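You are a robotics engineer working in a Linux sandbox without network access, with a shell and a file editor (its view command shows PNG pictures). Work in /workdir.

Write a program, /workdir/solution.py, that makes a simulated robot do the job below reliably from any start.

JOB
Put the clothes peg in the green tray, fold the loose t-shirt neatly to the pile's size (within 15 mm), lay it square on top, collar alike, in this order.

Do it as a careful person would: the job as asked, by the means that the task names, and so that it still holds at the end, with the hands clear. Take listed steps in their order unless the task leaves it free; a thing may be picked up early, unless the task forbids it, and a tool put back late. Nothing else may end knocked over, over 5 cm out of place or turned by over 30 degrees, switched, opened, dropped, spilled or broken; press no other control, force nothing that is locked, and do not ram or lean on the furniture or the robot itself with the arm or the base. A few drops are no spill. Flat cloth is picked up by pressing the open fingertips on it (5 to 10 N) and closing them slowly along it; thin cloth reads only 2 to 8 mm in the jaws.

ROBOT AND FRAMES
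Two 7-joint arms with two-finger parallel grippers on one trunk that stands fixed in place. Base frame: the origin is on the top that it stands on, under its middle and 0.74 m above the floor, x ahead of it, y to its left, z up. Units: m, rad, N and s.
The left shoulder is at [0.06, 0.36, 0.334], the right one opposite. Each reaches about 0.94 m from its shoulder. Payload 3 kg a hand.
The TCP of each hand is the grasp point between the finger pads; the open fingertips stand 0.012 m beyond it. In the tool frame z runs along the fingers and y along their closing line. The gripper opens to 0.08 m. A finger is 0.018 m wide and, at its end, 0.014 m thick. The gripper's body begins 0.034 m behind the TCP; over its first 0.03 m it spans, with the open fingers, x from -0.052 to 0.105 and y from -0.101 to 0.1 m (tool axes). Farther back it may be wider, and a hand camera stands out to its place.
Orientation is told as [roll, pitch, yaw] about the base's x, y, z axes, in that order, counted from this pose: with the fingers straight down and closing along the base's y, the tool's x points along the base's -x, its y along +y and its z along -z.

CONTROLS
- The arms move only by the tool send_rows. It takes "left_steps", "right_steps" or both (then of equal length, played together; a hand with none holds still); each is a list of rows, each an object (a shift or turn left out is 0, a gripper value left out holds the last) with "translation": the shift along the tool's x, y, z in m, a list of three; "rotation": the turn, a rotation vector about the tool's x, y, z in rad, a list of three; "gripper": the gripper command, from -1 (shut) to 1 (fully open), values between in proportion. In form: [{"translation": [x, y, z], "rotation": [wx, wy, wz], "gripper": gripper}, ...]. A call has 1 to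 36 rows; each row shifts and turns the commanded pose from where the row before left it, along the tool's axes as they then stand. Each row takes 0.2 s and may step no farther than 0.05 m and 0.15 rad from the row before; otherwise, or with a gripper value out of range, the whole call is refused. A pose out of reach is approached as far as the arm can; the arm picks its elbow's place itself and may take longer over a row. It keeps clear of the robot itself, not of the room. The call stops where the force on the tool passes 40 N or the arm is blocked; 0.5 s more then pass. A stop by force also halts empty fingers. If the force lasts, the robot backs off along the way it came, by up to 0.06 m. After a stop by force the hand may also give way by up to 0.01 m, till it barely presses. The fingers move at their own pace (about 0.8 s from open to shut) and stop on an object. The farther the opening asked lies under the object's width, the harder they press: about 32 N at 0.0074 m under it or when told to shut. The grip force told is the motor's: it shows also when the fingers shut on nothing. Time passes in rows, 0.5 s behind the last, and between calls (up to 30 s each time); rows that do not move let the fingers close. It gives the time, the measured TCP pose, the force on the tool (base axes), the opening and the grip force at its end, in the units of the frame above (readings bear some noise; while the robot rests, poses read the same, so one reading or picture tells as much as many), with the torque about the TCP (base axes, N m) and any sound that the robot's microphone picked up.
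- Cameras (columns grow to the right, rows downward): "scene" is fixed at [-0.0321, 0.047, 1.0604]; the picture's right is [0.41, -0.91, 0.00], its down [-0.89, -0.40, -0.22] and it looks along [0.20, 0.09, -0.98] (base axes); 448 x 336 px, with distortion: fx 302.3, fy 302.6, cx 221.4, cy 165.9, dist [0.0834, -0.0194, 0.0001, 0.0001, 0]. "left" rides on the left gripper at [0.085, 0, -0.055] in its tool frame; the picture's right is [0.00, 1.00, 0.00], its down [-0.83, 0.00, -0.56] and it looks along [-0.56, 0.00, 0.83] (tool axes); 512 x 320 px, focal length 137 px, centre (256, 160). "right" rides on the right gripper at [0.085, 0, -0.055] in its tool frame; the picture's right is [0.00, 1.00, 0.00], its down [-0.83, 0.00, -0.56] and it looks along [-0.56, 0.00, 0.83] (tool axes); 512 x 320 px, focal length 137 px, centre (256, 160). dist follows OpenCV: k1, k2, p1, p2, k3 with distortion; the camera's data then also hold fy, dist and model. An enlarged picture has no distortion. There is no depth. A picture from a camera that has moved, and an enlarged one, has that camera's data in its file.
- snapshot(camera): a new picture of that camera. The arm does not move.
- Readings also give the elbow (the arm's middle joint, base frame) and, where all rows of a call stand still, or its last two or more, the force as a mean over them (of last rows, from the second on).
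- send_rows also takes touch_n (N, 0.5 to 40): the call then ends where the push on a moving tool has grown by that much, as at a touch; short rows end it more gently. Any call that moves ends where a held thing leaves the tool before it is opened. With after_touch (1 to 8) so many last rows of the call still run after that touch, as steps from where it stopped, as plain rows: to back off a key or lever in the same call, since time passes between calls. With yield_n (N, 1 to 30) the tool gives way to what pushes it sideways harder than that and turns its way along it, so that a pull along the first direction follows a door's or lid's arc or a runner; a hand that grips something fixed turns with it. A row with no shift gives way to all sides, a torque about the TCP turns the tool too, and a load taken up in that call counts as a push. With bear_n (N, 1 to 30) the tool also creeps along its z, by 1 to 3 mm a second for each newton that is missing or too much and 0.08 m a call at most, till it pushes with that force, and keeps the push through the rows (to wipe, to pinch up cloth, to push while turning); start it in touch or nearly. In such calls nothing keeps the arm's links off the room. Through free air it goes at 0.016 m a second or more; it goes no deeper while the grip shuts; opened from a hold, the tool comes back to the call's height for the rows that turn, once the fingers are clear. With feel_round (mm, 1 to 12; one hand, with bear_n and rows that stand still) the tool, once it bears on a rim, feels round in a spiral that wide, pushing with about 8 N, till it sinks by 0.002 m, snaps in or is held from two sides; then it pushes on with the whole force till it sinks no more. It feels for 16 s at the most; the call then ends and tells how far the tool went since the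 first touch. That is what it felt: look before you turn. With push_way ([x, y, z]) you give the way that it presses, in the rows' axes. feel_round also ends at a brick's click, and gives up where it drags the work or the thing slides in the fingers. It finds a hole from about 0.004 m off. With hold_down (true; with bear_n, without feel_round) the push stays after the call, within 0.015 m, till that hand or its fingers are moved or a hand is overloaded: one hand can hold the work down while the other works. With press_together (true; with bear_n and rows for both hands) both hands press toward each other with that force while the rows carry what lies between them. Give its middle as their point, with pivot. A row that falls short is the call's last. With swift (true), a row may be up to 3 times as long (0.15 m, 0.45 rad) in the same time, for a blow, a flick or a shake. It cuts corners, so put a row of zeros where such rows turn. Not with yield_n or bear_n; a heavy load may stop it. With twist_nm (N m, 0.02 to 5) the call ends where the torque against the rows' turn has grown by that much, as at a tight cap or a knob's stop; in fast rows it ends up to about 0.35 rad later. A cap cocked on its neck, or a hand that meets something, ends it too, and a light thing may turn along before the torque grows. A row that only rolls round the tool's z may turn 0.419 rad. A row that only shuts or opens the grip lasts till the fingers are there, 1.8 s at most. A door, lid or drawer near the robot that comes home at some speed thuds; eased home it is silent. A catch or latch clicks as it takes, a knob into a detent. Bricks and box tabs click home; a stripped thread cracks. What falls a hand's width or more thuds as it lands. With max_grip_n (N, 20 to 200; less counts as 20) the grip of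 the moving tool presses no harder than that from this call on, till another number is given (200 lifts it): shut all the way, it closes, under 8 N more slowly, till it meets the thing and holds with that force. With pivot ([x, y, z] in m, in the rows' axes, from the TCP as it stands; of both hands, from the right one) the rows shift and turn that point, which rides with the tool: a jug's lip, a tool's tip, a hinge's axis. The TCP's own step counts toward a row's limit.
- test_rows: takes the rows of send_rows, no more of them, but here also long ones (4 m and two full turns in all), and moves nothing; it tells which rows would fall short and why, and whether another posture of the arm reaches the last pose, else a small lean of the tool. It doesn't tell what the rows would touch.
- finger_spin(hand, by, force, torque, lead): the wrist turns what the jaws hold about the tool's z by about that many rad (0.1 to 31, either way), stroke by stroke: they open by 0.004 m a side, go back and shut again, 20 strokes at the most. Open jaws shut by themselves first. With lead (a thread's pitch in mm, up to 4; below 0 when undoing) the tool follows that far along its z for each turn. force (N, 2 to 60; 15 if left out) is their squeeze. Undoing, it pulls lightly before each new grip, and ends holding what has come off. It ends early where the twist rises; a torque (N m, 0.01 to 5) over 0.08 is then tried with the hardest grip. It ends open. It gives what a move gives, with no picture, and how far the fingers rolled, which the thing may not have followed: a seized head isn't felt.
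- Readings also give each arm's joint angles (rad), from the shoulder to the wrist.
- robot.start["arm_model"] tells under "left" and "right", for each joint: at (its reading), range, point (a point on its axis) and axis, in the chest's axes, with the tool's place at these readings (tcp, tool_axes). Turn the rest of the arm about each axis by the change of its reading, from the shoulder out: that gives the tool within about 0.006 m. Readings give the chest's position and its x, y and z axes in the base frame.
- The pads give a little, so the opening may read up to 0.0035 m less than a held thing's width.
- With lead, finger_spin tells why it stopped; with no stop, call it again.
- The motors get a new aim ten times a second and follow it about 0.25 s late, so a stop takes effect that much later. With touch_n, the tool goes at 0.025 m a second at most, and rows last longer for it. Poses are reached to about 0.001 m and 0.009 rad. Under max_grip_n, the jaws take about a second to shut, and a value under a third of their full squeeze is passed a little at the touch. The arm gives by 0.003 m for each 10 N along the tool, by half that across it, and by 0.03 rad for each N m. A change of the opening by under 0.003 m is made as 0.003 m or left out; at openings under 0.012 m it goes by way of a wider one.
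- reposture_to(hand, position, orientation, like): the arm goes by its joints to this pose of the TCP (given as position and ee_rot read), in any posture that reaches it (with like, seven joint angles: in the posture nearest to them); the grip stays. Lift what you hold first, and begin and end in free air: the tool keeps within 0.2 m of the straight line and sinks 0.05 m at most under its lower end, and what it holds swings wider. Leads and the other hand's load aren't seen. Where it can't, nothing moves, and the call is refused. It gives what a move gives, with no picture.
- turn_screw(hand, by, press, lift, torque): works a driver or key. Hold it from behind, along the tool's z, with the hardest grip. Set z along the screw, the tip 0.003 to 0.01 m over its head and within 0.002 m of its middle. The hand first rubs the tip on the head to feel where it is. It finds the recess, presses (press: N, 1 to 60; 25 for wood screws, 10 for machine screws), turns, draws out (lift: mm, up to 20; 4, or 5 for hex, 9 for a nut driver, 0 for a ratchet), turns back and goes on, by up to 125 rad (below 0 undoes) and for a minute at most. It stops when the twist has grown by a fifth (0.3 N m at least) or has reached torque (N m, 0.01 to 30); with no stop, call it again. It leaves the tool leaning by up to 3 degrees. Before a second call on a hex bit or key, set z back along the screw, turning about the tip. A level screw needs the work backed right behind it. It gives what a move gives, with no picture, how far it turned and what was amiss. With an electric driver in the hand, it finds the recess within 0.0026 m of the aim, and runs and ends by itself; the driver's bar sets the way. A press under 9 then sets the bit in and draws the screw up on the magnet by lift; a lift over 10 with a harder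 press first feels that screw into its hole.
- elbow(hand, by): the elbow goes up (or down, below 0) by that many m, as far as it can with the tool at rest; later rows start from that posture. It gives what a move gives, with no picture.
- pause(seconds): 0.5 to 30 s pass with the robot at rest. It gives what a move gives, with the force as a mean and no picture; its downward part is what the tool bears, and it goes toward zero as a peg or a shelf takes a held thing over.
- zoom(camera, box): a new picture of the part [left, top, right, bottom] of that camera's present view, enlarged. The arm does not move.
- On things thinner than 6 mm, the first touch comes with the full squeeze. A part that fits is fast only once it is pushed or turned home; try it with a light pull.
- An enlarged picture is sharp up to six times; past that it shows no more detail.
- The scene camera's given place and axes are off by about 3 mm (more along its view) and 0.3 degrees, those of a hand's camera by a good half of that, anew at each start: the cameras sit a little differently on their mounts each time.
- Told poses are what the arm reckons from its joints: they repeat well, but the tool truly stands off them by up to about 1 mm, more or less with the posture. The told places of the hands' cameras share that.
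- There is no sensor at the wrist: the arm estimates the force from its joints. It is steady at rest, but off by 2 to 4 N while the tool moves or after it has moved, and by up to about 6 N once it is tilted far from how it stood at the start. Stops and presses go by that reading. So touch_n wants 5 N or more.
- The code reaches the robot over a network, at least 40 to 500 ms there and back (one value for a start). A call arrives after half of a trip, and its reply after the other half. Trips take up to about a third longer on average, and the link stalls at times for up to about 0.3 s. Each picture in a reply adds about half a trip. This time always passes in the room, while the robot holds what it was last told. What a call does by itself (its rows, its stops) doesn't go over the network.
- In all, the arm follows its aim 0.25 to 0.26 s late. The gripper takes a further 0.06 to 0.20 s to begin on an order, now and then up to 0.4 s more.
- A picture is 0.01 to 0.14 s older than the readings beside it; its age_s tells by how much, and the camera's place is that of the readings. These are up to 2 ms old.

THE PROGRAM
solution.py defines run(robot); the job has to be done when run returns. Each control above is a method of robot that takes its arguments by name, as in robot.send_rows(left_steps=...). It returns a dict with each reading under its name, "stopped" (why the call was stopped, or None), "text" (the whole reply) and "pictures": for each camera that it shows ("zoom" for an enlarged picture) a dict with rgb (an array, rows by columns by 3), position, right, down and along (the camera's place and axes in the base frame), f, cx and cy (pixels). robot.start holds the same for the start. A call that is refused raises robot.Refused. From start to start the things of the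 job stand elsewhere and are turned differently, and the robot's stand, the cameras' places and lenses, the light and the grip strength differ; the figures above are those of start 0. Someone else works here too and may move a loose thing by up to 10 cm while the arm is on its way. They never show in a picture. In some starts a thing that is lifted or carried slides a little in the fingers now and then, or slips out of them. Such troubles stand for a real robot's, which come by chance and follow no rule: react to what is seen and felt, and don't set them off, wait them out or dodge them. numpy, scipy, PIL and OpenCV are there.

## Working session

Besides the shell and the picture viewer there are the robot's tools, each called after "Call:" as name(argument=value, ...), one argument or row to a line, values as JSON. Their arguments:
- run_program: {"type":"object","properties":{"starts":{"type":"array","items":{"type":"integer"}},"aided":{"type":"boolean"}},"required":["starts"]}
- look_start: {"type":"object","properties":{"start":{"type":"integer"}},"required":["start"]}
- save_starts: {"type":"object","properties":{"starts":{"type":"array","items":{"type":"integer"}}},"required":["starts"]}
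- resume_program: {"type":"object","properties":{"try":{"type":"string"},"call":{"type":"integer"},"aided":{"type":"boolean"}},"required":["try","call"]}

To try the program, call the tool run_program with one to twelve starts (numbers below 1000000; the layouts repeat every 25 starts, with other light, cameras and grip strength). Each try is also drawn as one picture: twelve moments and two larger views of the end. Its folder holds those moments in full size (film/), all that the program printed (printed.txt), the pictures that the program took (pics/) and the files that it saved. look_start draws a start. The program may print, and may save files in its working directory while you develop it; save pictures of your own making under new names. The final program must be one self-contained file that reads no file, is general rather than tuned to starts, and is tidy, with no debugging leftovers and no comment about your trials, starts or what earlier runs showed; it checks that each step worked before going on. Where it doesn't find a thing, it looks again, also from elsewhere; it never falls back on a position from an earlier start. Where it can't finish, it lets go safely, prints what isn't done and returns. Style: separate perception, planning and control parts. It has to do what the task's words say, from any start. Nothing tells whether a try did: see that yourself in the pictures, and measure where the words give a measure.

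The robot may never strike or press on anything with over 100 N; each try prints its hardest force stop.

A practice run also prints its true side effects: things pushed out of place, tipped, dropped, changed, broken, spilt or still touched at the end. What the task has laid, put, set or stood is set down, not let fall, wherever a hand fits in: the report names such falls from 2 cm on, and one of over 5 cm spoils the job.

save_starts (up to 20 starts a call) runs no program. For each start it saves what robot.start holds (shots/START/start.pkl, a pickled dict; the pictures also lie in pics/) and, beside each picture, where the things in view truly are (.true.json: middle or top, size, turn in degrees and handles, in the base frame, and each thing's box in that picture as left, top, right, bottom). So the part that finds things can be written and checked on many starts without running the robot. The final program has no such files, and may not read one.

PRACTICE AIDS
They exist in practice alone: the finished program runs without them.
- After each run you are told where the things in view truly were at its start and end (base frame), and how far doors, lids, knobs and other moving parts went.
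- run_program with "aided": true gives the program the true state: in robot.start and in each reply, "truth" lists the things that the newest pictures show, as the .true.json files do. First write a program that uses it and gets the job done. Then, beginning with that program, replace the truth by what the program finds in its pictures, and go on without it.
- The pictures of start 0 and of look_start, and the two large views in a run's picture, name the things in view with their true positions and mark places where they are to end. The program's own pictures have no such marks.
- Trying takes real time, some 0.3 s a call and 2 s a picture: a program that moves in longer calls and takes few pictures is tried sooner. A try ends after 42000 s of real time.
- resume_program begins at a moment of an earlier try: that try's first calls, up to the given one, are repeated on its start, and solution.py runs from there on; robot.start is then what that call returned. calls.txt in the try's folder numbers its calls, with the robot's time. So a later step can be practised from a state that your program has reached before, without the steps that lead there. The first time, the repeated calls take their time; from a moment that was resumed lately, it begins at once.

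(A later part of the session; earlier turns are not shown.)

```bash
cd /workdir/dev; cat sz.py; for s in 301 302 305 307 309 310 311 317 318 322 323 324; do grep -h "  final\|< stack_fault" ../runs/064_start$s/log.txt | sed "s/^/$s /" | cut -c1-260; done; cat sv.py pv.py | cut -c1-250
```

```text
from lib import *
import re
for a in sys.argv[1:]:
  for d in sorted(glob.glob(f'/workdir/runs/{a}_start*')):
    log=open(d+'/log.txt').read(); s=d.split('start')[1]
    if not os.path.exists(d+'/looks.pkl'): continue
    LL=looks_of(d); by={L['n']:(L,f) for L,f in LL if L['stage']!='stack'}; mm=lambda *v:' '.join('%d'%round(1000*x) for x in v)
    for m in re.finditer(r'\[(\d+) \d+m\] shape Shape\(Box\(\[(.*?)\],(-?\d+).*\n(?:.*truth.*\n)?.*(strip|package)_fault (.*)',log):
        L,f=by[int(m[1])]; c=find_cloth(loadpic(f),L['spot'],room_of(L),L['z']); sh=Shape(c.outline,[float(x) for x in m[2].split()],math.radians(int(m[3])))
        if m[4]=='strip':
            st=sh.centred(.03,.36); print(s,'strip W',mm(np.ptp(st.across)),'w',mm(*st.width(.02,.38)[::2]),'neck',mm(*st.neck()),end=' | ' if float(m[5])<=0.0125 else '\n')
        else:
            p=Shape(sh.outline,sh.at(np.median(sh.end(1,-.07,.07)),0),sh.frame.angle+math.pi).centred(.03,.17)
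            print('pkg W',mm(np.ptp(p.across)),'L',mm(p.along.max()),'sq',mm(np.ptp(p.end(-1,-.07,.07))),'neck',mm(*p.neck()),'turn %.0f'%math.degrees(wrap(p.frame.angle-sh.frame.angle+math.pi)),'fold at',mm(np.median(sh.end(1,-.07,.07))))
    for L,f in LL:
        if L['stage']=='stack':
            pile=room_of(L).pile; v=TopView(loadpic(f),around(pile.centre,.5,pile.angle),.056,0.001); b=nearest_blob(v,v.blobs(v.opened(v.warmth>CLOTH_WARMTH,.003),.01),pile.centre); P=v.local[b]
            print('    ',s,'STACK',mm(*np.ptp(P,axis=0)),'lo',mm(*(P.min(0)+pile.size/2)),'hi',mm(*(P.max(0)-pile.size/2)),'pile',mm(*pile.size))
301 [254 55m]   final [[58, -4], [62, -35], [16, 5], [8, 80], [99, 2]] z 43 rect [[99, 84], [-109, 97], [-119, -82], [78, -102]] 0.075 0.29 pile err [-2 -1] 0.1
301 [254 55m] < stack_fault 0.010
302 [283 61m]   final [[56, 20], [53, -36], [45, -84], [-3, 85], [121, 13]] z 35 rect [[107, 96], [-111, 82], [-103, -85], [111, -89]] 0.076 0.29 pile err [ 0 -3] -0.5
302 [283 61m] < stack_fault 0.016
302 [572 109m]   final [[76, 32], [68, -34], [12, -23], [-29, 71], [103, 12]] z 43 rect [[104, -75], [93, 96], [-113, 85], [-109, -82]] 0.076 0.27 pile err [ 0 -3] 0.6
302 [572 109m] < stack_fault 0.009
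305 [210 40m]   final [[59, 36], [53, -30], [10, -41], [3, 94], [108, -14]] z 43 rect [[105, 84], [-110, 91], [-108, -96], [98, -90]] 0.078 0.3 pile err [-3  0] -0.1
305 [210 40m] < stack_fault 0.009
307 [231 52m]   final [[64, 23], [71, -42], [15, -73], [-27, 88], [98, 12]] z 43 rect [[101, -79], [90, 94], [-118, 79], [-113, -92]] 0.076 0.28 pile err [-3 -3] -0.9
307 [231 52m] < stack_fault 0.008
309 [425 97m]   final [[70, 20], [60, -42], [12, -79], [1, 75], [115, -1]] z 43 rect [[108, -76], [107, 83], [-107, 77], [-105, -84]] 0.075 0.28 pile err [ 4 -1] 0.2
309 [425 97m] < stack_fault 0.010
310 [219 45m]   final [[68, 30], [69, -42], [-4, -89], [15, 27], [106, -10]] z 43 rect [[102, -99], [106, 85], [-109, 85], [-107, -88]] 0.079 0.28 pile err [-3 -2] -0.5
310 [219 45m] < stack_fault 0.003
311 [231 41m]   final [[70, 32], [65, -78], [-8, -109], [-39, 51], [103, 9]] z 45 rect [[64, -105], [89, 93], [-111, 92], [-108, -98]] 0.084 0.29 pile err [-1 -1] -0.6
311 [231 41m] < stack_fault 0.014
317 [394 86m]   final [[42, 4], [47, -37], [11, -39], [35, 87], [116, -2]] z 40 rect [[109, 100], [-105, 96], [-107, -90], [101, -106]] 0.079 0.31 pile err [0 1] -0.3
317 [394 86m] < stack_fault 0.014
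318 [268 52m]   final [[61, 22], [77, -50], [48, -19], [43, 53], [114, 6]] z 43 rect [[97, -105], [93, 108], [-106, 93], [-101, -91]] 0.077 0.31 pile err [-2 -2] -0.2
318 [268 52m] < stack_fault 0.021
318 [523 100m]   final [[50, 18], [47, -34], [17, -82], [23, 104], [122, -1]] z 38 rect [[105, 86], [-116, 86], [-114, -83], [104, -107]] 0.075 0.31 pile err [-1 -2] 0.6
318 [523 100m] < stack_fault 0.015
322 [415 93m]   final [[46, 22], [48, -23], [38, 4], [29, 86], [116, -7]] z 42 rect [[98, -113], [108, 89], [-113, 89], [-114, -92]] 0.074 0.31 pile err [-1 -2] 0.1
322 [415 93m] < stack_fault 0.016
323 [245 57m]   final [[54, 34], [50, -19], [18, -35], [20, 73], [112, -18]] z 43 rect [[107, 85], [-107, 88], [-109, -89], [96, -114]] 0.078 0.31 pile err [ 1 -3] -0.7
323 [245 57m] < stack_fault 0.016
323 [575 116m]   final [[64, 31], [40, -31], [43, 4], [-8, 92], [115, 13]] z 44 rect [[99, 87], [-107, 91], [-99, -96], [96, -91]] 0.082 0.29 pile err [0 0] 0.6
323 [575 116m] < stack_fault 0.011
324 [532 116m]   final [[50, 31], [50, -13], [54, 10], [-6, 62], [114, 27]] z 46 rect [[91, 111], [-114, 98], [-104, -83], [113, -94]] 0.077 0.31 pile err [-1  0] 0.4
324 [532 116m] < stack_fault 0.018
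from lib import *
T=[]; z=float(os.environ.get('Z',0.046)); step=0.001
for a in sys.argv[1:]:
    r,s,*k=a.split(':'); d=glob.glob(f'/workdir/runs/{r}_start{s}')+glob.glob(f'/workdir/runs/{r}_start{s}_*')
    LL=[x for x in looks_of(d[0]) if x[0]['stage']=='stack']
    for L,f in ([LL[int(i)] for i in k[0].split(',')] if k else LL):
        p=loadpic(f); pile=room_of(L).pile; v=TopView(p,around(pile.centre,0.32,pile.angle),z,step)
        im=np.ascontiguousarray(np.clip(v.tint*190,0,255).astype('u1')[::-1,::-1,::-1]); px=lambda q:(int((0.16-q[1])/step),int((0.16-q[0])/step))
        tp=Box(**L['true_pile']) if L.get('true_pile') else pile
        cv2.polylines(im,[np.array([px(q) for q in pile.local(Box(tp.centre,tp.angle,(0.229,0.189)).corners())])],True,(0,0,0),1)
        t=L['truth']
        if t:
            for q,col in zip(t['own_corners']+[t['neck']]+t['corners'],[(255,0,0)]*2+[(0,160,0)]*2+[(255,0,255)]+[(0,0,0)]*4): cv2.circle(im,px(pile.local(np.array(q[:2]))),3,col,-1)
        cv2.drawMarker(im,px(pile.local(np.array(p['position'][:2]))),(255,255,0),0,10)
        cv2.putText(im,f"{r}:{s}:{L['n']} h{p['position'][2]:.2f}",(2,12),0,0.45,(0,0,0),1); T.append(im[:320,:320])
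W=min(int(os.environ.get('W',4)),len(T)); T+=[T[0]*0]*(-len(T)%W)
cv2.imwrite('/tmp/t.png',np.vstack([np.hstack(T[i:i+W]) for i in range(0,len(T),W)]))
# strips (with shoulder grips) and packages of a run, in the strip's frame
from lib import *
import re
T=[]; step=0.001
for a in sys.argv[1:]:
    r,s=a.split(':'); d=glob.glob(f'/workdir/runs/{r}_start{s}')[0]; log=open(d+'/log.txt').read(); LL={L['n']:(L,f) for L,f in looks_of(d) if L['stage']!='stack'}
    for m in re.finditer(r'\[(\d+) \d+m\] shape Shape\(Box\(\[(.*?)\],(-?\d+).*\n.*\n?.*strip_fault.*\n(?:.*choose .*? (\{.*\}))?',log):
        n=int(m[1]); fr=Box([float(x) for x in m[2].split()],math.radians(int(m[3])),(0,0)); later=[k for k in LL if k>n]
        if not m[4] or not later: continue
        ims=[]
        for k,c,h in ((n,0.37,0.18),(min(later),0.1,0.28)):
            L,f=LL[k]; area=Box(fr.world([c,0]),fr.angle,(h,0.26)); v=TopView(loadpic(f),area,0.012,step)
            im=np.ascontiguousarray(np.clip(v.tint*190,0,255).astype('u1')[::-1,::-1,::-1]); px=lambda q:(int((0.13-area.local(q)[1])/step),int((h/2-area.local(q)[0])/step))
            if k==n:
                for hand,(g,e) in eval(m[4]).items(): cv2.circle(im,px(g),4,(255,0,0) if hand=='left' else (0,0,255),1)
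                sh=re.findall(r"'(l|r)\w+': '(\d+)/",log[m.end():].split('cloth')[0]); cv2.putText(im,f"{s} "+' '.join(a+b for a,b in sh),(2,12),0,0.45,(0,0,0),1)
            ims.append(im[:int(h*1000),:256])
        T.append(np.vstack(ims))
W=min(int(os.environ.get('W',7)),len(T)); T+=[T[0]*0]*(-len(T)%W)
cv2.imwrite('/tmp/t.png',np.vstack([np.hstack(T[i:i+W]) for i in range(0,len(T),W)]))
```

```bash
cd /workdir/dev; export OMP_NUM_THREADS=1; W=5 python sv.py 064:301 064:302 064:305 064:307 064:309 064:310 064:311 064:317 064:318 064:322 064:323 064:324
```

```text
(no output)
```

View /tmp/t.png

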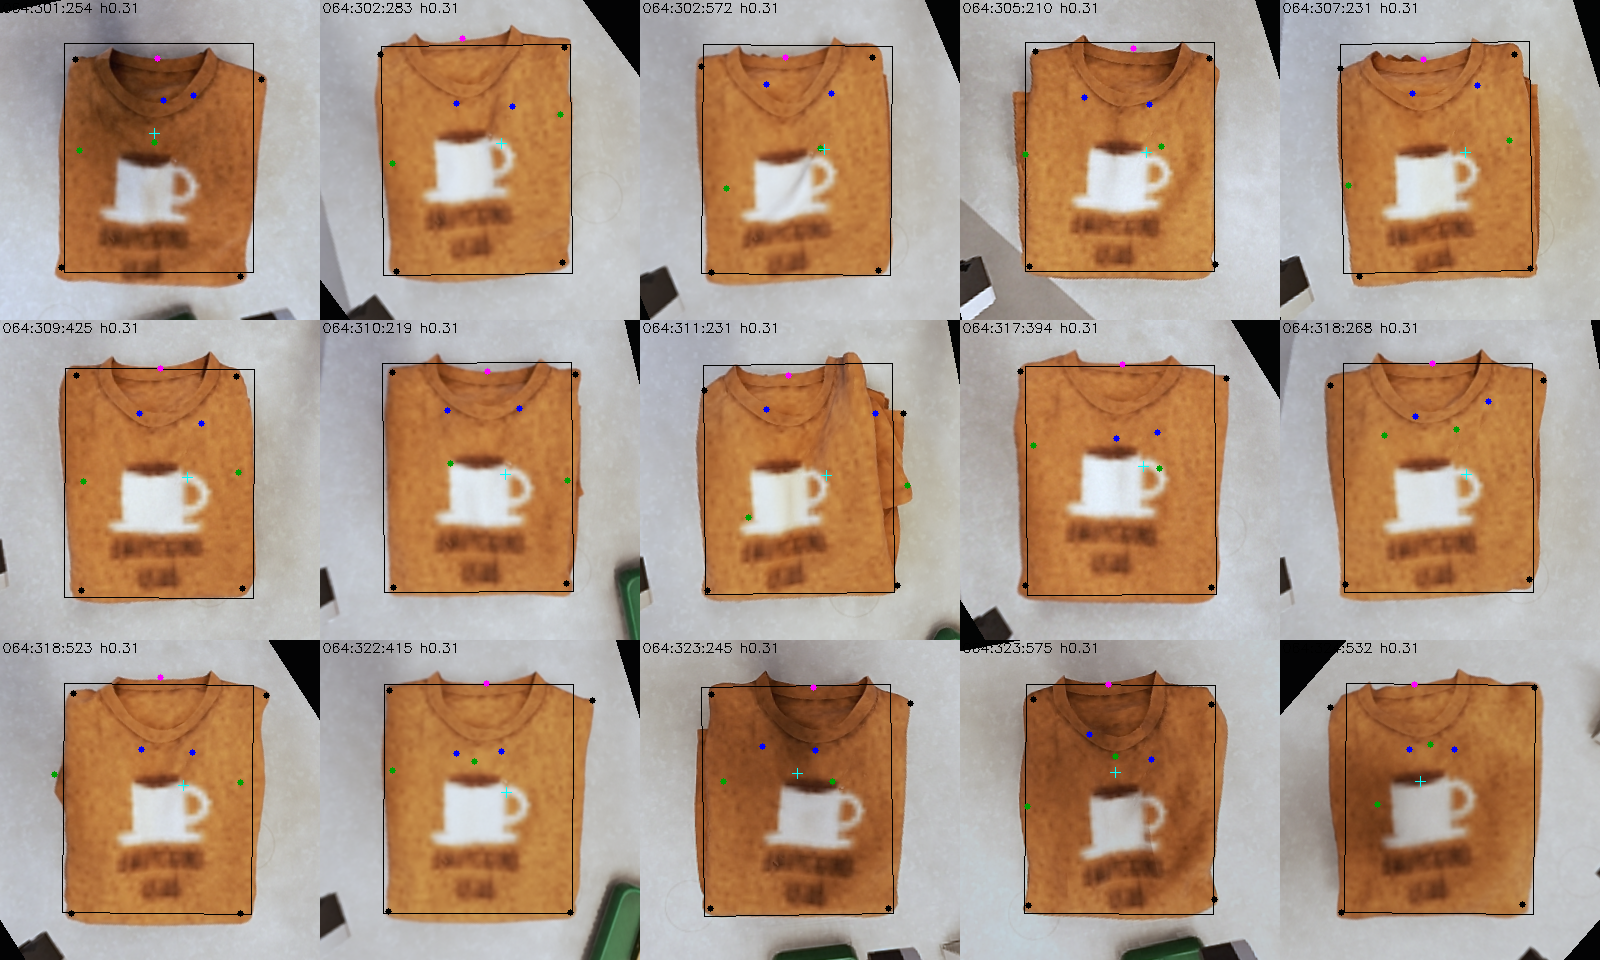

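```bash
cd /workdir/dev; cat cl.sh; for s in 309 311 323 324; do echo == $s; grep -n "STOPPED" ../runs/064_start$s/log.txt | cut -c1-330; done; python pv.py 064:311 064:322 064:317 064:318 064:301
```

```text
# cl.sh RUN_start first last : compact calls
awk -v a=$2 -v b=$3 '/^#/{n=substr($1,2)+0} n>=a&&n<=b' /workdir/runs/$1/calllog.txt | grep -v 'TRUTH\|route \|TEXT stopped' | sed "s/ cpu.*real//; s/ t=.*//; s/  */ /g; s/, /,/g; s/; the commanded.*//; s/(the readings.*//; ${J:-s/J=.*//}" | cut -c1-${C:-170}
== 309
5:[36 2m] STOPPED send_rows stopped in row 3 (left hand): the force on the tool passed its limit at 40 N (the readings are from after the stop); the commanded pose is now the measured one
== 311
75:[205 34m] STOPPED send_rows stopped in row 5 (left hand): the force on the tool passed its limit at 40 N (the readings are from after the stop); the commanded pose is now the measured one
== 323
103:[280 65m] STOPPED send_rows stopped in row 6 (right hand): the force on the tool passed its limit at 40 N (the readings are from after the stop); the commanded pose is now the measured one
108:[288 65m] STOPPED send_rows stopped in row 8 (right hand): the force on the tool passed its limit at 40 N (the readings are from after the stop); the commanded pose is now the measured one
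== 324
56:[180 48m] STOPPED send_rows stopped in row 3 (left hand): the held thing left the tool; the commanded pose is now the measured one
194:[564 122m] STOPPED send_rows stopped in row 7 (right hand): the force on the tool passed its limit at 40 N (the readings are from after the stop); the commanded pose is now the measured one
203:[585 126m] STOPPED send_rows stopped in row 7 (right hand): the force on the tool passed its limit at 40 N (the readings are from after the stop); the commanded pose is now the measured one
212:[604 128m] STOPPED send_rows stopped in row 11 (right hand): the force on the tool passed its limit at 43 N (the readings are from after the stop); the commanded pose is now the measured one
217:[615 129m] STOPPED send_rows stopped in row 5 (right hand): the force on the tool passed its limit at 40 N (the readings are from after the stop); the commanded pose is now the measured one
```

View /tmp/t.png

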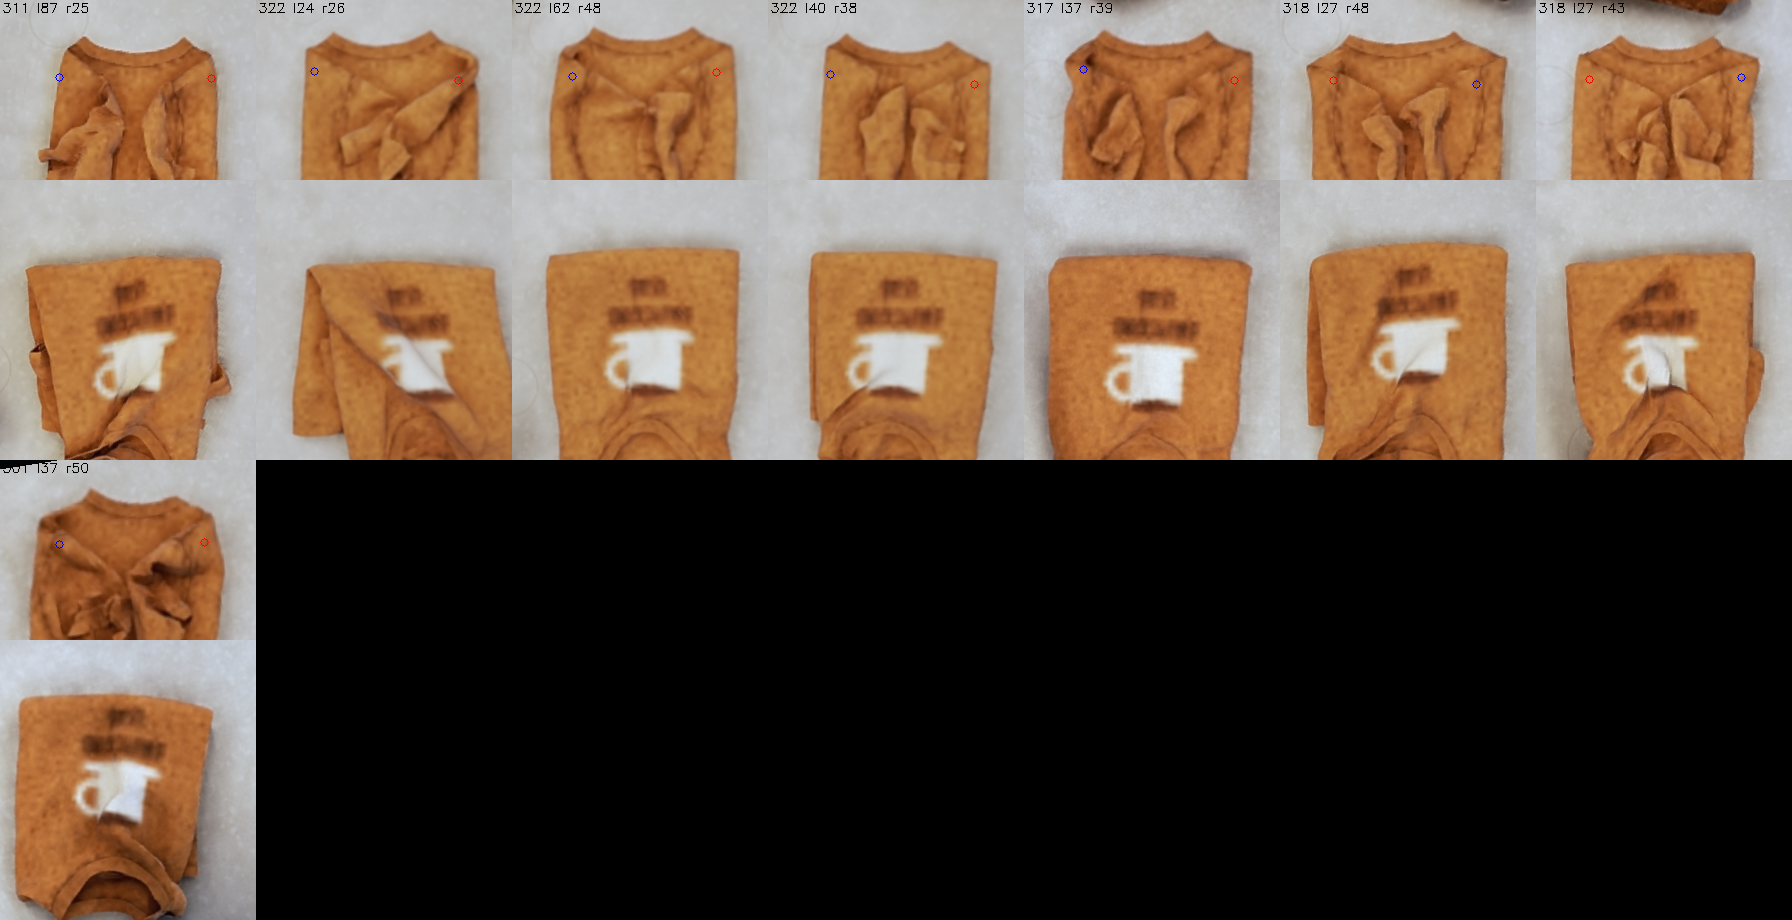

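```bash
cd /workdir/dev; export OMP_NUM_THREADS=1; python sz.py 061 062 | cut -c1-120; sh cl.sh 064_start309 33 37; sh cl.sh 064_start311 202 206; J=" " C=230 sh cl.sh 064_start323 278 280;  J=" " C=230 sh cl.sh 064_start323 287 288; J=" " C=230 sh cl.sh 064_start324 563 564;  J=" " C=230 sh cl.sh 064_start324 584 585; J=" " C=230 sh cl.sh 064_start324 603 604; J=" " C=230 sh cl.sh 064_start324 614 615
```

```text
112 strip W 179 w 170 175 176 177 175 neck 433 -1 | pkg W 183 L 234 sq 3 neck 229 14 turn 0 fold at 182
     112 STACK 233 183 lo -5 3 hi 0 -4 pile 228 190
113 strip W 179 w 171 177 177 172 172 neck 435 -10 | pkg W 182 L 235 sq 4 neck 231 14 turn -1 fold at 186
113 strip W 181 w 172 177 181 174 173 neck 431 -3 | pkg W 182 L 232 sq 6 neck 231 -6 turn 0 fold at 178
     113 STACK 232 187 lo -1 8 hi 3 5 pile 229 190
114 strip W 184 w 173 182 184 177 180 neck 435 -3 | pkg W 186 L 226 sq 3 neck 224 19 turn 2 fold at 182
114 strip W 189 w 172 180 184 184 183 neck 434 -14 | pkg W 192 L 231 sq 5 neck 226 5 turn -0 fold at 179
     114 STACK 229 199 lo -2 -3 hi 1 6 pile 226 190
115 strip W 179 w 170 171 178 176 172 neck 427 -4 | pkg W 183 L 217 sq 3 neck 213 -5 turn -1 fold at 173
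     115 STACK 236 193 lo -3 3 hi 7 8 pile 227 189
116 strip W 182 w 172 178 179 181 179 neck 431 5 | pkg W 194 L 230 sq 6 neck 227 -9 turn -4 fold at 172
     116 STACK 229 203 lo -3 -5 hi 0 10 pile 226 188
117 strip W 188 w 170 183 185 186 183 neck 434 6 | pkg W 218 L 227 sq 10 neck 225 29 turn 3 fold at 172
117 strip W 170 w 163 170 169 166 161 neck 434 4
117 strip W 191 w 170 182 185 186 187 neck 433 3 | pkg W 207 L 235 sq 11 neck 229 22 turn 3 fold at 171
119 strip W 181 w 169 179 180 177 176 neck 426 -8 | pkg W 182 L 222 sq 6 neck 219 -7 turn 0 fold at 176
     119 STACK 228 183 lo -2 2 hi 0 -3 pile 225 188
120 strip W 179 w 172 175 175 171 168 neck 430 -7 | pkg W 183 L 236 sq 5 neck 229 -9 turn -0 fold at 172
     120 STACK 227 188 lo -1 5 hi 2 7 pile 224 187
121 strip W 179 w 166 171 173 174 175 neck 429 7 | pkg W 214 L 234 sq 21 neck 230 32 turn 17 fold at 162
121 strip W 181 w 175 179 178 177 178 neck 432 -3 | pkg W 181 L 234 sq 6 neck 232 2 turn 2 fold at 179
     121 STACK 234 192 lo -2 3 hi 6 7 pile 226 189
#33 zoom left 0.7s
[33 1m] < peg_in Box([ 0.12 -0.003],92,[0.074 0.011])
#34 send_rows 5 1.7s
 left p=[0.1232,-0.023,0.0616] rot=[-0.222,0.003,-2.133] F=[-0.8,-0.8,0.1] w=0.0338 g=0.0 
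#35 send_rows 3 2.2s
 left p=[0.1229,-0.022,0.0206] rot=[-0.227,0.002,-2.141] F=[-0.1,0.7,-0.6] w=0.0338 g=0.1 
#36 send_rows 5 1.7s
[36 2m] STOPPED send_rows stopped in row 3 (left hand): the force on the tool passed its limit at 40 N 
 left p=[0.1229,-0.022,0.0206] rot=[-0.229,0.002,-2.149] F=[-0.9,0.8,-0.5] w=0.0108 g=3.3 
#37 send_rows 1 1.4s
 left p=[0.1229,-0.022,0.0206] rot=[-0.227,0.002,-2.149] F=[-1.0,0.4,-0.9] w=0.0104 g=19.4 
[37 2m] shut {'left': '104/-1N'}
#202 reposture_to left 1.9s
 left p=[0.423,0.2105,0.1648] rot=[-0.004,0.003,-0.763] F=[0.2,-1.0,-4.5] w=0.0753 g=0.1 
#203 send_rows 4 1.1s
 left p=[0.4247,0.2098,0.0622] rot=[0.0,-0.004,-0.763] F=[-0.3,-1.1,-5.3] w=0.0753 g=0.2 
#204 send_rows 7 0.9s
 left p=[0.4241,0.21,0.0604] rot=[0.002,-0.006,-0.763] F=[2.2,0.1,-2.2] w=0.0753 g=0.0 
#205 send_rows 12 2.2s
[205 34m] STOPPED send_rows stopped in row 5 (left hand): the force on the tool passed its limit at 40 N 
 left p=[0.4231,0.2089,0.0504] rot=[0.0,0.003,-0.726] F=[-0.8,0.8,-1.3] w=0.0753 g=0.2 
#206 send_rows 4 2.2s
 left p=[0.4219,0.2088,0.1991] rot=[0.002,0.002,-0.728] F=[1.0,-0.6,-4.8] w=0.0753 g=0.0 
#278 send_rows 5 1.5s
 right p=[0.1233,-0.6117,0.0597] rot=[0.002,0.438,-2.316] F=[-0.6,1.7,-0.1] w=0.065 g=0.1 J=[-1.189,0.045,-0.22,2.915,0.689,0.572,0.251]
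#279 send_rows 3 2.5s
 right p=[0.1231,-0.6116,0.0197] rot=[-0.005,0.421,-2.32] F=[-0.2,1.6,1.1] w=0.065 g=0.1 J=[-1.265,0.23,-0.084,2.855,0.888,0.469,0.089]
#280 send_rows 12 16.7s
[280 65m] STOPPED send_rows stopped in row 6 (right hand): the force on the tool passed its limit at 40 N 
 right p=[0.1945,-0.5629,0.0203] rot=[0.002,0.403,-2.194] F=[0.2,1.1,-0.5] w=0.065 g=0.1 J=[-1.117,0.204,0.112,2.913,1.112,0.393,0.08]
#287 send_rows 3 2.1s
 right p=[0.1667,-0.5832,0.0195] rot=[-0.002,0.435,-2.28] F=[-1.7,1.5,0.7] w=0.065 g=0.0 J=[-1.019,0.22,-0.133,2.885,1.082,0.476,0.052]
#288 send_rows 12 15.8s
[288 65m] STOPPED send_rows stopped in row 8 (right hand): the force on the tool passed its limit at 40 N 
 right p=[0.2452,-0.5205,0.0201] rot=[0.007,0.396,-2.098] F=[-1.2,1.5,-2.6] w=0.065 g=0.0 J=[-0.817,0.206,0.098,2.909,1.319,0.382,0.063]
#563 send_rows 3 15.3s
 right p=[0.1408,-0.6051,0.0188] rot=[-0.005,0.424,-2.241] F=[-1.0,-0.8,-1.3] w=0.0651 g=0.0 J=[-1.154,0.234,-0.12,2.854,0.901,0.48,0.075]
#564 send_rows 20 16.4s
[564 122m] STOPPED send_rows stopped in row 7 (right hand): the force on the tool passed its limit at 40 N 
 right p=[0.207,-0.5457,0.0216] rot=[0.009,0.394,-2.102] F=[-3.7,-0.4,-1.0] w=0.0651 g=0.1 J=[-0.998,0.19,0.089,2.932,1.154,0.387,0.044]
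#584 send_rows 3 25.2s
 right p=[0.1628,-0.5951,0.0199] rot=[-0.002,0.414,-2.143] F=[-2.1,-0.1,-0.8] w=0.0651 g=0.1 J=[-1.115,0.223,-0.065,2.866,0.892,0.456,0.08]
#585 send_rows 16 25.7s
[585 126m] STOPPED send_rows stopped in row 7 (right hand): the force on the tool passed its limit at 40 N 
 right p=[0.2288,-0.526,0.0209] rot=[0.007,0.4,-1.993] F=[-1.4,0.0,-0.2] w=0.0651 g=0.1 J=[-0.951,0.195,0.159,2.932,1.147,0.377,0.056]
#603 send_rows 3 1.9s
 right p=[0.1662,-0.6127,0.0193] rot=[-0.004,0.41,-2.072] F=[-2.4,0.1,-0.7] w=0.0651 g=0.1 J=[-1.068,0.248,-0.122,2.817,0.796,0.483,0.098]
#604 send_rows 21 23.2s
[604 128m] STOPPED send_rows stopped in row 11 (right hand): the force on the tool passed its limit at 43 N 
 right p=[0.2463,-0.5154,0.0216] rot=[0.003,0.408,-1.885] F=[-2.5,0.1,-1.3] w=0.0651 g=0.0 J=[-0.873,0.197,0.148,2.918,1.079,0.394,0.087]
#614 send_rows 3 1.8s
 right p=[0.2325,-0.5358,0.019] rot=[-0.003,0.41,-1.897] F=[0.2,-0.4,0.2] w=0.0651 g=0.0 J=[-0.717,0.216,-0.087,2.892,1.042,0.443,0.056]
#615 send_rows 12 9.7s
[615 129m] STOPPED send_rows stopped in row 5 (right hand): the force on the tool passed its limit at 40 N 
 right p=[0.2585,-0.4858,0.0211] rot=[0.0,0.403,-1.86] F=[-2.4,0.0,-1.0] w=0.0651 g=0.1 J=[-0.621,0.194,0.047,2.93,1.237,0.4,0.051]
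```

```bash
cd /workdir/dev; export OMP_NUM_THREADS=1; cat > /tmp/q.py <<'EOF'
import pickle,glob,re,numpy as np
np.set_printoptions(precision=2,suppress=True,linewidth=200)
print(pickle.load(open('/workdir/shots/23/start.pkl','rb'))['arm_model']['right']['range'])
rows=[]
for f in glob.glob('/workdir/runs/0[4-6]*/calllog.txt'):
    stop=False
    for l in open(f):
        if l.startswith('#'): n=l.split()[0]; stop=False
        if 'STOPPED' in l: stop=True
        m=re.match(r'\s+(left|right) p=(\[.*?\]) rot=(\[.*?\]).*J=(\[.*\])',l)
        if m:
            p,r,J=[np.array(eval(m[i])) for i in (2,3,4)]; d=np.hypot(p[0]-.06,p[1]-(.36 if m[1]=='left' else -.36))
            if J[5]<0.45 or J[3]>2.895 or (d<0.25 and p[2]<0.04): rows.append((J[5],f.split('/')[3],n,m[1],stop,round(d,3),p,r,J))
for r in sorted(rows,key=lambda r:r[0])[:60]: print(*r[1:])
print(len(rows))
EOF
python /tmp/q.py
```

```text
[[-2.86234, 2.86234], [-1.72788, 1.72788], [-2.86234, 2.86234], [0.10472, 3.03687], [-2.86234, 2.86234], [-0.57596, 3.12414], [-3.64774, 2.07694]]
060_start109 #351 left False 0.296 [0.29 0.55 0.2 ] [ 0.07  0.37 -2.54] [ 1.48  0.37 -2.56  2.84 -2.15 -0.52 -1.34]
052_start58 #43 right False 0.409 [ 0.28 -0.02  0.2 ] [ 0.27 -0.24  0.58] [-0.43  0.39  1.55  2.36  2.56 -0.48 -2.22]
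064_start311 #235 right False 0.49 [0.27 0.08 0.02] [-0.    0.4  -2.23] [ 1.66  0.66 -0.62  2.5  -0.67 -0.4  -2.15]
062_start117 #343 left False 0.345 [0.4  0.44 0.2 ] [-0.01  0.41 -3.07] [ 2.05  0.23 -2.58  2.69 -2.27 -0.38 -1.22]
064_start318 #272 right False 0.502 [0.32 0.07 0.02] [-0.    0.38 -2.19] [ 1.4   0.64 -0.51  2.44 -0.79 -0.38 -2.25]
064_start309 #429 right False 0.501 [0.31 0.08 0.02] [ 0.    0.38 -2.1 ] [ 1.38  0.62 -0.45  2.45 -0.74 -0.37 -2.37]
063_start242 #33 left False 0.374 [ 0.13 -0.01  0.02] [ 0.15 -0.19 -2.24] [ 1.44  0.42 -0.16  2.83 -0.36 -0.36 -0.56]
063_start242 #34 left False 0.374 [ 0.13 -0.01  0.02] [ 0.15 -0.19 -2.24] [ 1.44  0.42 -0.16  2.83 -0.36 -0.36 -0.56]
062_start119 #416 right False 0.521 [0.34 0.08 0.02] [ 0.    0.41 -2.14] [ 1.29  0.64 -0.41  2.4  -0.71 -0.36 -2.41]
062_start116 #305 right False 0.484 [0.3  0.06 0.02] [-0.    0.4  -2.38] [ 1.47  0.59 -0.41  2.57 -0.22 -0.36 -2.52]
064_start322 #419 right False 0.507 [0.29 0.09 0.02] [ 0.   0.4 -2.3] [ 1.61  0.67 -0.6   2.44 -0.72 -0.35 -2.07]
064_start310 #223 right False 0.509 [0.32 0.08 0.02] [ 0.    0.39 -2.22] [ 1.42  0.63 -0.49  2.44 -0.72 -0.35 -2.26]
064_start302 #438 right False 0.45 [0.13 0.08 0.2 ] [-0.33  0.34 -2.75] [ 1.51  0.1   0.09  2.32  2.56 -0.35  1.66]
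064_start302 #444 right False 0.455 [ 0.35 -0.01  0.13] [ 0.02 -0.51  0.78] [ 0.96  0.17 -0.02  2.81  0.18 -0.35 -0.03]
063_start240 #69 left False 0.399 [0.35 0.08 0.2 ] [-0.43 -0.09  0.72] [ 2.17 -0.13 -1.16  2.54  2.29 -0.34 -0.69]
062_start120 #198 right False 0.51 [0.33 0.07 0.02] [-0.    0.4  -2.13] [ 1.1   0.58 -0.13  2.49 -0.22 -0.34 -2.92]
049_start32 #113 left False 0.315 [0.37 0.41 0.2 ] [ 0.25  0.46 -2.99] [ 0.33 -0.29 -0.92  2.75 -2.52 -0.33 -1.07]
060_start107 #249 right False 0.522 [0.28 0.12 0.02] [ 0.    0.4  -2.19] [ 1.57  0.67 -0.52  2.4  -0.69 -0.33 -2.17]
062_start114 #395 right False 0.516 [0.29 0.1  0.02] [ 0.    0.4  -2.23] [ 1.47  0.63 -0.45  2.44 -0.56 -0.32 -2.33]
064_start301 #183 right False 0.35 [ 0.37 -0.2   0.02] [-0.01 -0.17  0.65] [ 0.65  0.41 -0.31  2.85 -0.55 -0.31  0.27]
064_start301 #184 right False 0.35 [ 0.37 -0.2   0.02] [-0.01 -0.17  0.65] [ 0.65  0.41 -0.31  2.85 -0.55 -0.31  0.27]
064_start307 #235 right False 0.528 [0.33 0.09 0.02] [-0.    0.39 -2.25] [ 1.4   0.66 -0.49  2.35 -0.87 -0.31 -2.09]
063_start243 #142 right False 0.5 [0.37 0.03 0.13] [ 0.08  0.53 -2.16] [ 1.27  0.25 -0.38  2.68 -0.13 -0.3  -3.04]
064_start301 #182 right False 0.352 [ 0.38 -0.21  0.02] [ 0.   -0.17  0.65] [ 0.57  0.41 -0.29  2.84 -0.61 -0.3   0.26]
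062_start112 #205 right False 0.525 [0.31 0.1  0.02] [ 0.    0.4  -2.21] [ 1.31  0.61 -0.27  2.44 -0.29 -0.3  -2.66]
060_start111 #327 right False 0.525 [0.31 0.1  0.02] [ 0.    0.4  -2.32] [ 1.5   0.66 -0.51  2.39 -0.68 -0.3  -2.14]
064_start311 #234 right False 0.489 [0.27 0.08 0.06] [-0.    0.4  -2.23] [ 1.64  0.5  -0.62  2.55 -0.74 -0.3  -2.16]
062_start113 #482 right False 0.531 [0.31 0.11 0.02] [-0.    0.4  -2.22] [ 1.38  0.63 -0.36  2.41 -0.46 -0.29 -2.46]
051_start25 #389 right False 0.301 [ 0.3  -0.18  0.2 ] [-0.24 -0.39  1.  ] [ 0.72 -0.33  0.19  2.8   2.6  -0.29 -2.68]
064_start302 #576 right False 0.515 [0.27 0.11 0.02] [-0.   0.4 -2.4] [ 1.73  0.7  -0.68  2.37 -0.93 -0.29 -1.69]
060_start103 #288 right False 0.514 [0.3  0.1  0.02] [-0.    0.39 -2.44] [ 1.63  0.68 -0.64  2.39 -0.84 -0.28 -1.81]
064_start318 #555 right False 0.529 [0.32 0.1  0.02] [ 0.    0.4  -1.96] [ 0.92  0.6   0.1   2.44 -0.04 -0.28 -3.29]
052_start58 #42 right False 0.408 [ 0.28 -0.01  0.14] [ 0.27 -0.25  0.08] [ 0.46  0.17  0.76  2.48  2.29 -0.28 -1.26]
052_start58 #214 right False 0.362 [ 0.24 -0.05  0.02] [-0.07 -0.15  1.97] [ 1.1   0.45 -0.34  2.68 -1.24 -0.27  0.08]
062_start116 #304 right False 0.484 [0.3  0.06 0.06] [-0.    0.4  -2.38] [ 1.52  0.45 -0.48  2.62 -0.25 -0.27 -2.52]
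064_start310 #222 right False 0.509 [0.32 0.08 0.06] [-0.    0.4  -2.23] [ 1.4   0.5  -0.5   2.47 -0.84 -0.27 -2.19]
064_start309 #428 right False 0.502 [0.31 0.08 0.06] [-0.    0.38 -2.1 ] [ 1.32  0.48 -0.42  2.48 -0.92 -0.27 -2.26]
062_start120 #197 right False 0.511 [0.33 0.07 0.06] [ 0.    0.4  -2.13] [ 1.09  0.45 -0.12  2.54 -0.22 -0.26 -2.94]
064_start302 #173 right False 0.307 [ 0.28 -0.15  0.2 ] [ 0.31  0.38 -1.78] [ 0.88 -0.33  0.16  2.81  2.58 -0.25  0.26]
062_start119 #415 right False 0.521 [0.34 0.08 0.06] [-0.    0.4  -2.15] [ 1.2   0.49 -0.33  2.45 -0.78 -0.25 -2.39]
064_start322 #418 right False 0.508 [0.29 0.09 0.06] [ 0.    0.4  -2.31] [ 1.57  0.52 -0.6   2.47 -0.86 -0.24 -2.  ]
064_start318 #271 right False 0.503 [0.32 0.07 0.06] [-0.    0.38 -2.19] [ 1.29  0.48 -0.42  2.46 -0.96 -0.24 -2.17]
062_start114 #394 right False 0.517 [0.29 0.1  0.06] [ 0.    0.41 -2.23] [ 1.47  0.49 -0.45  2.49 -0.59 -0.24 -2.35]
063_start242 #32 left False 0.375 [ 0.13 -0.01  0.06] [ 0.16 -0.19 -2.25] [ 1.43  0.24 -0.18  2.88 -0.51 -0.24 -0.47]
064_start302 #436 right False 0.494 [0.08 0.13 0.14] [-0.32  0.34 -2.25] [ 1.09  0.34  0.53  2.18  2.65 -0.23  1.06]
051_start33 #41 right False 0.396 [ 0.28 -0.03  0.03] [ 0.17 -0.12  0.01] [ 1.    0.38 -0.01  2.79  0.   -0.23  0.96]
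051_start33 #40 right False 0.396 [ 0.28 -0.03  0.03] [ 0.17 -0.12  0.01] [ 1.    0.38 -0.01  2.79  0.   -0.23  0.96]
064_start302 #435 right False 0.495 [0.08 0.13 0.02] [-0.2   0.26 -1.95] [ 1.2   0.66  0.42  2.04  2.48 -0.23  0.91]
064_start302 #433 left False 0.346 [0.39 0.46 0.03] [-0.05  0.2  -2.33] [ 0.32  0.38 -0.54  2.9  -0.16 -0.22 -2.35]
064_start302 #434 left False 0.346 [0.39 0.46 0.03] [-0.05  0.2  -2.33] [ 0.32  0.38 -0.54  2.9  -0.16 -0.22 -2.35]
064_start311 #219 right False 0.459 [ 0.38 -0.03  0.13] [-0.42 -0.15  2.2 ] [ 0.43  0.15  0.25  2.76 -0.38 -0.22 -1.11]
062_start112 #204 right False 0.525 [0.31 0.1  0.06] [ 0.    0.4  -2.21] [ 1.29  0.47 -0.27  2.49 -0.3  -0.22 -2.68]
060_start107 #248 right False 0.522 [0.28 0.11 0.06] [-0.   0.4 -2.2] [ 1.49  0.51 -0.45  2.44 -0.76 -0.22 -2.19]
062_start116 #325 right False 0.571 [0.32 0.15 0.02] [-0.    0.4  -1.96] [ 0.99  0.65  0.09  2.31 -0.   -0.21 -3.27]
064_start318 #554 right False 0.53 [0.32 0.1  0.06] [-0.    0.4  -1.97] [ 0.88  0.47  0.14  2.49 -0.03 -0.21 -3.29]
062_start113 #481 right False 0.532 [0.31 0.11 0.06] [-0.    0.4  -2.21] [ 1.33  0.49 -0.33  2.45 -0.5  -0.21 -2.48]
052_start52 #107 left False 0.346 [0.39 0.46 0.02] [-0.04  0.25 -2.08] [ 0.56  0.47 -0.84  2.85 -0.67 -0.21 -1.61]
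052_start56 #177 right False 0.385 [ 0.27 -0.04  0.02] [-0.06 -0.2   1.94] [ 0.61  0.43  0.23  2.77 -0.3  -0.2  -0.82]
060_start101 #186 right False 0.396 [ 0.42 -0.19  0.02] [ 0.   -0.19  0.74] [ 0.16  0.42  0.33  2.75  0.38 -0.2  -0.68]
052_start52 #108 left False 0.346 [0.39 0.46 0.02] [-0.04  0.25 -2.08] [ 0.56  0.46 -0.84  2.85 -0.67 -0.2  -1.61]
9147
```

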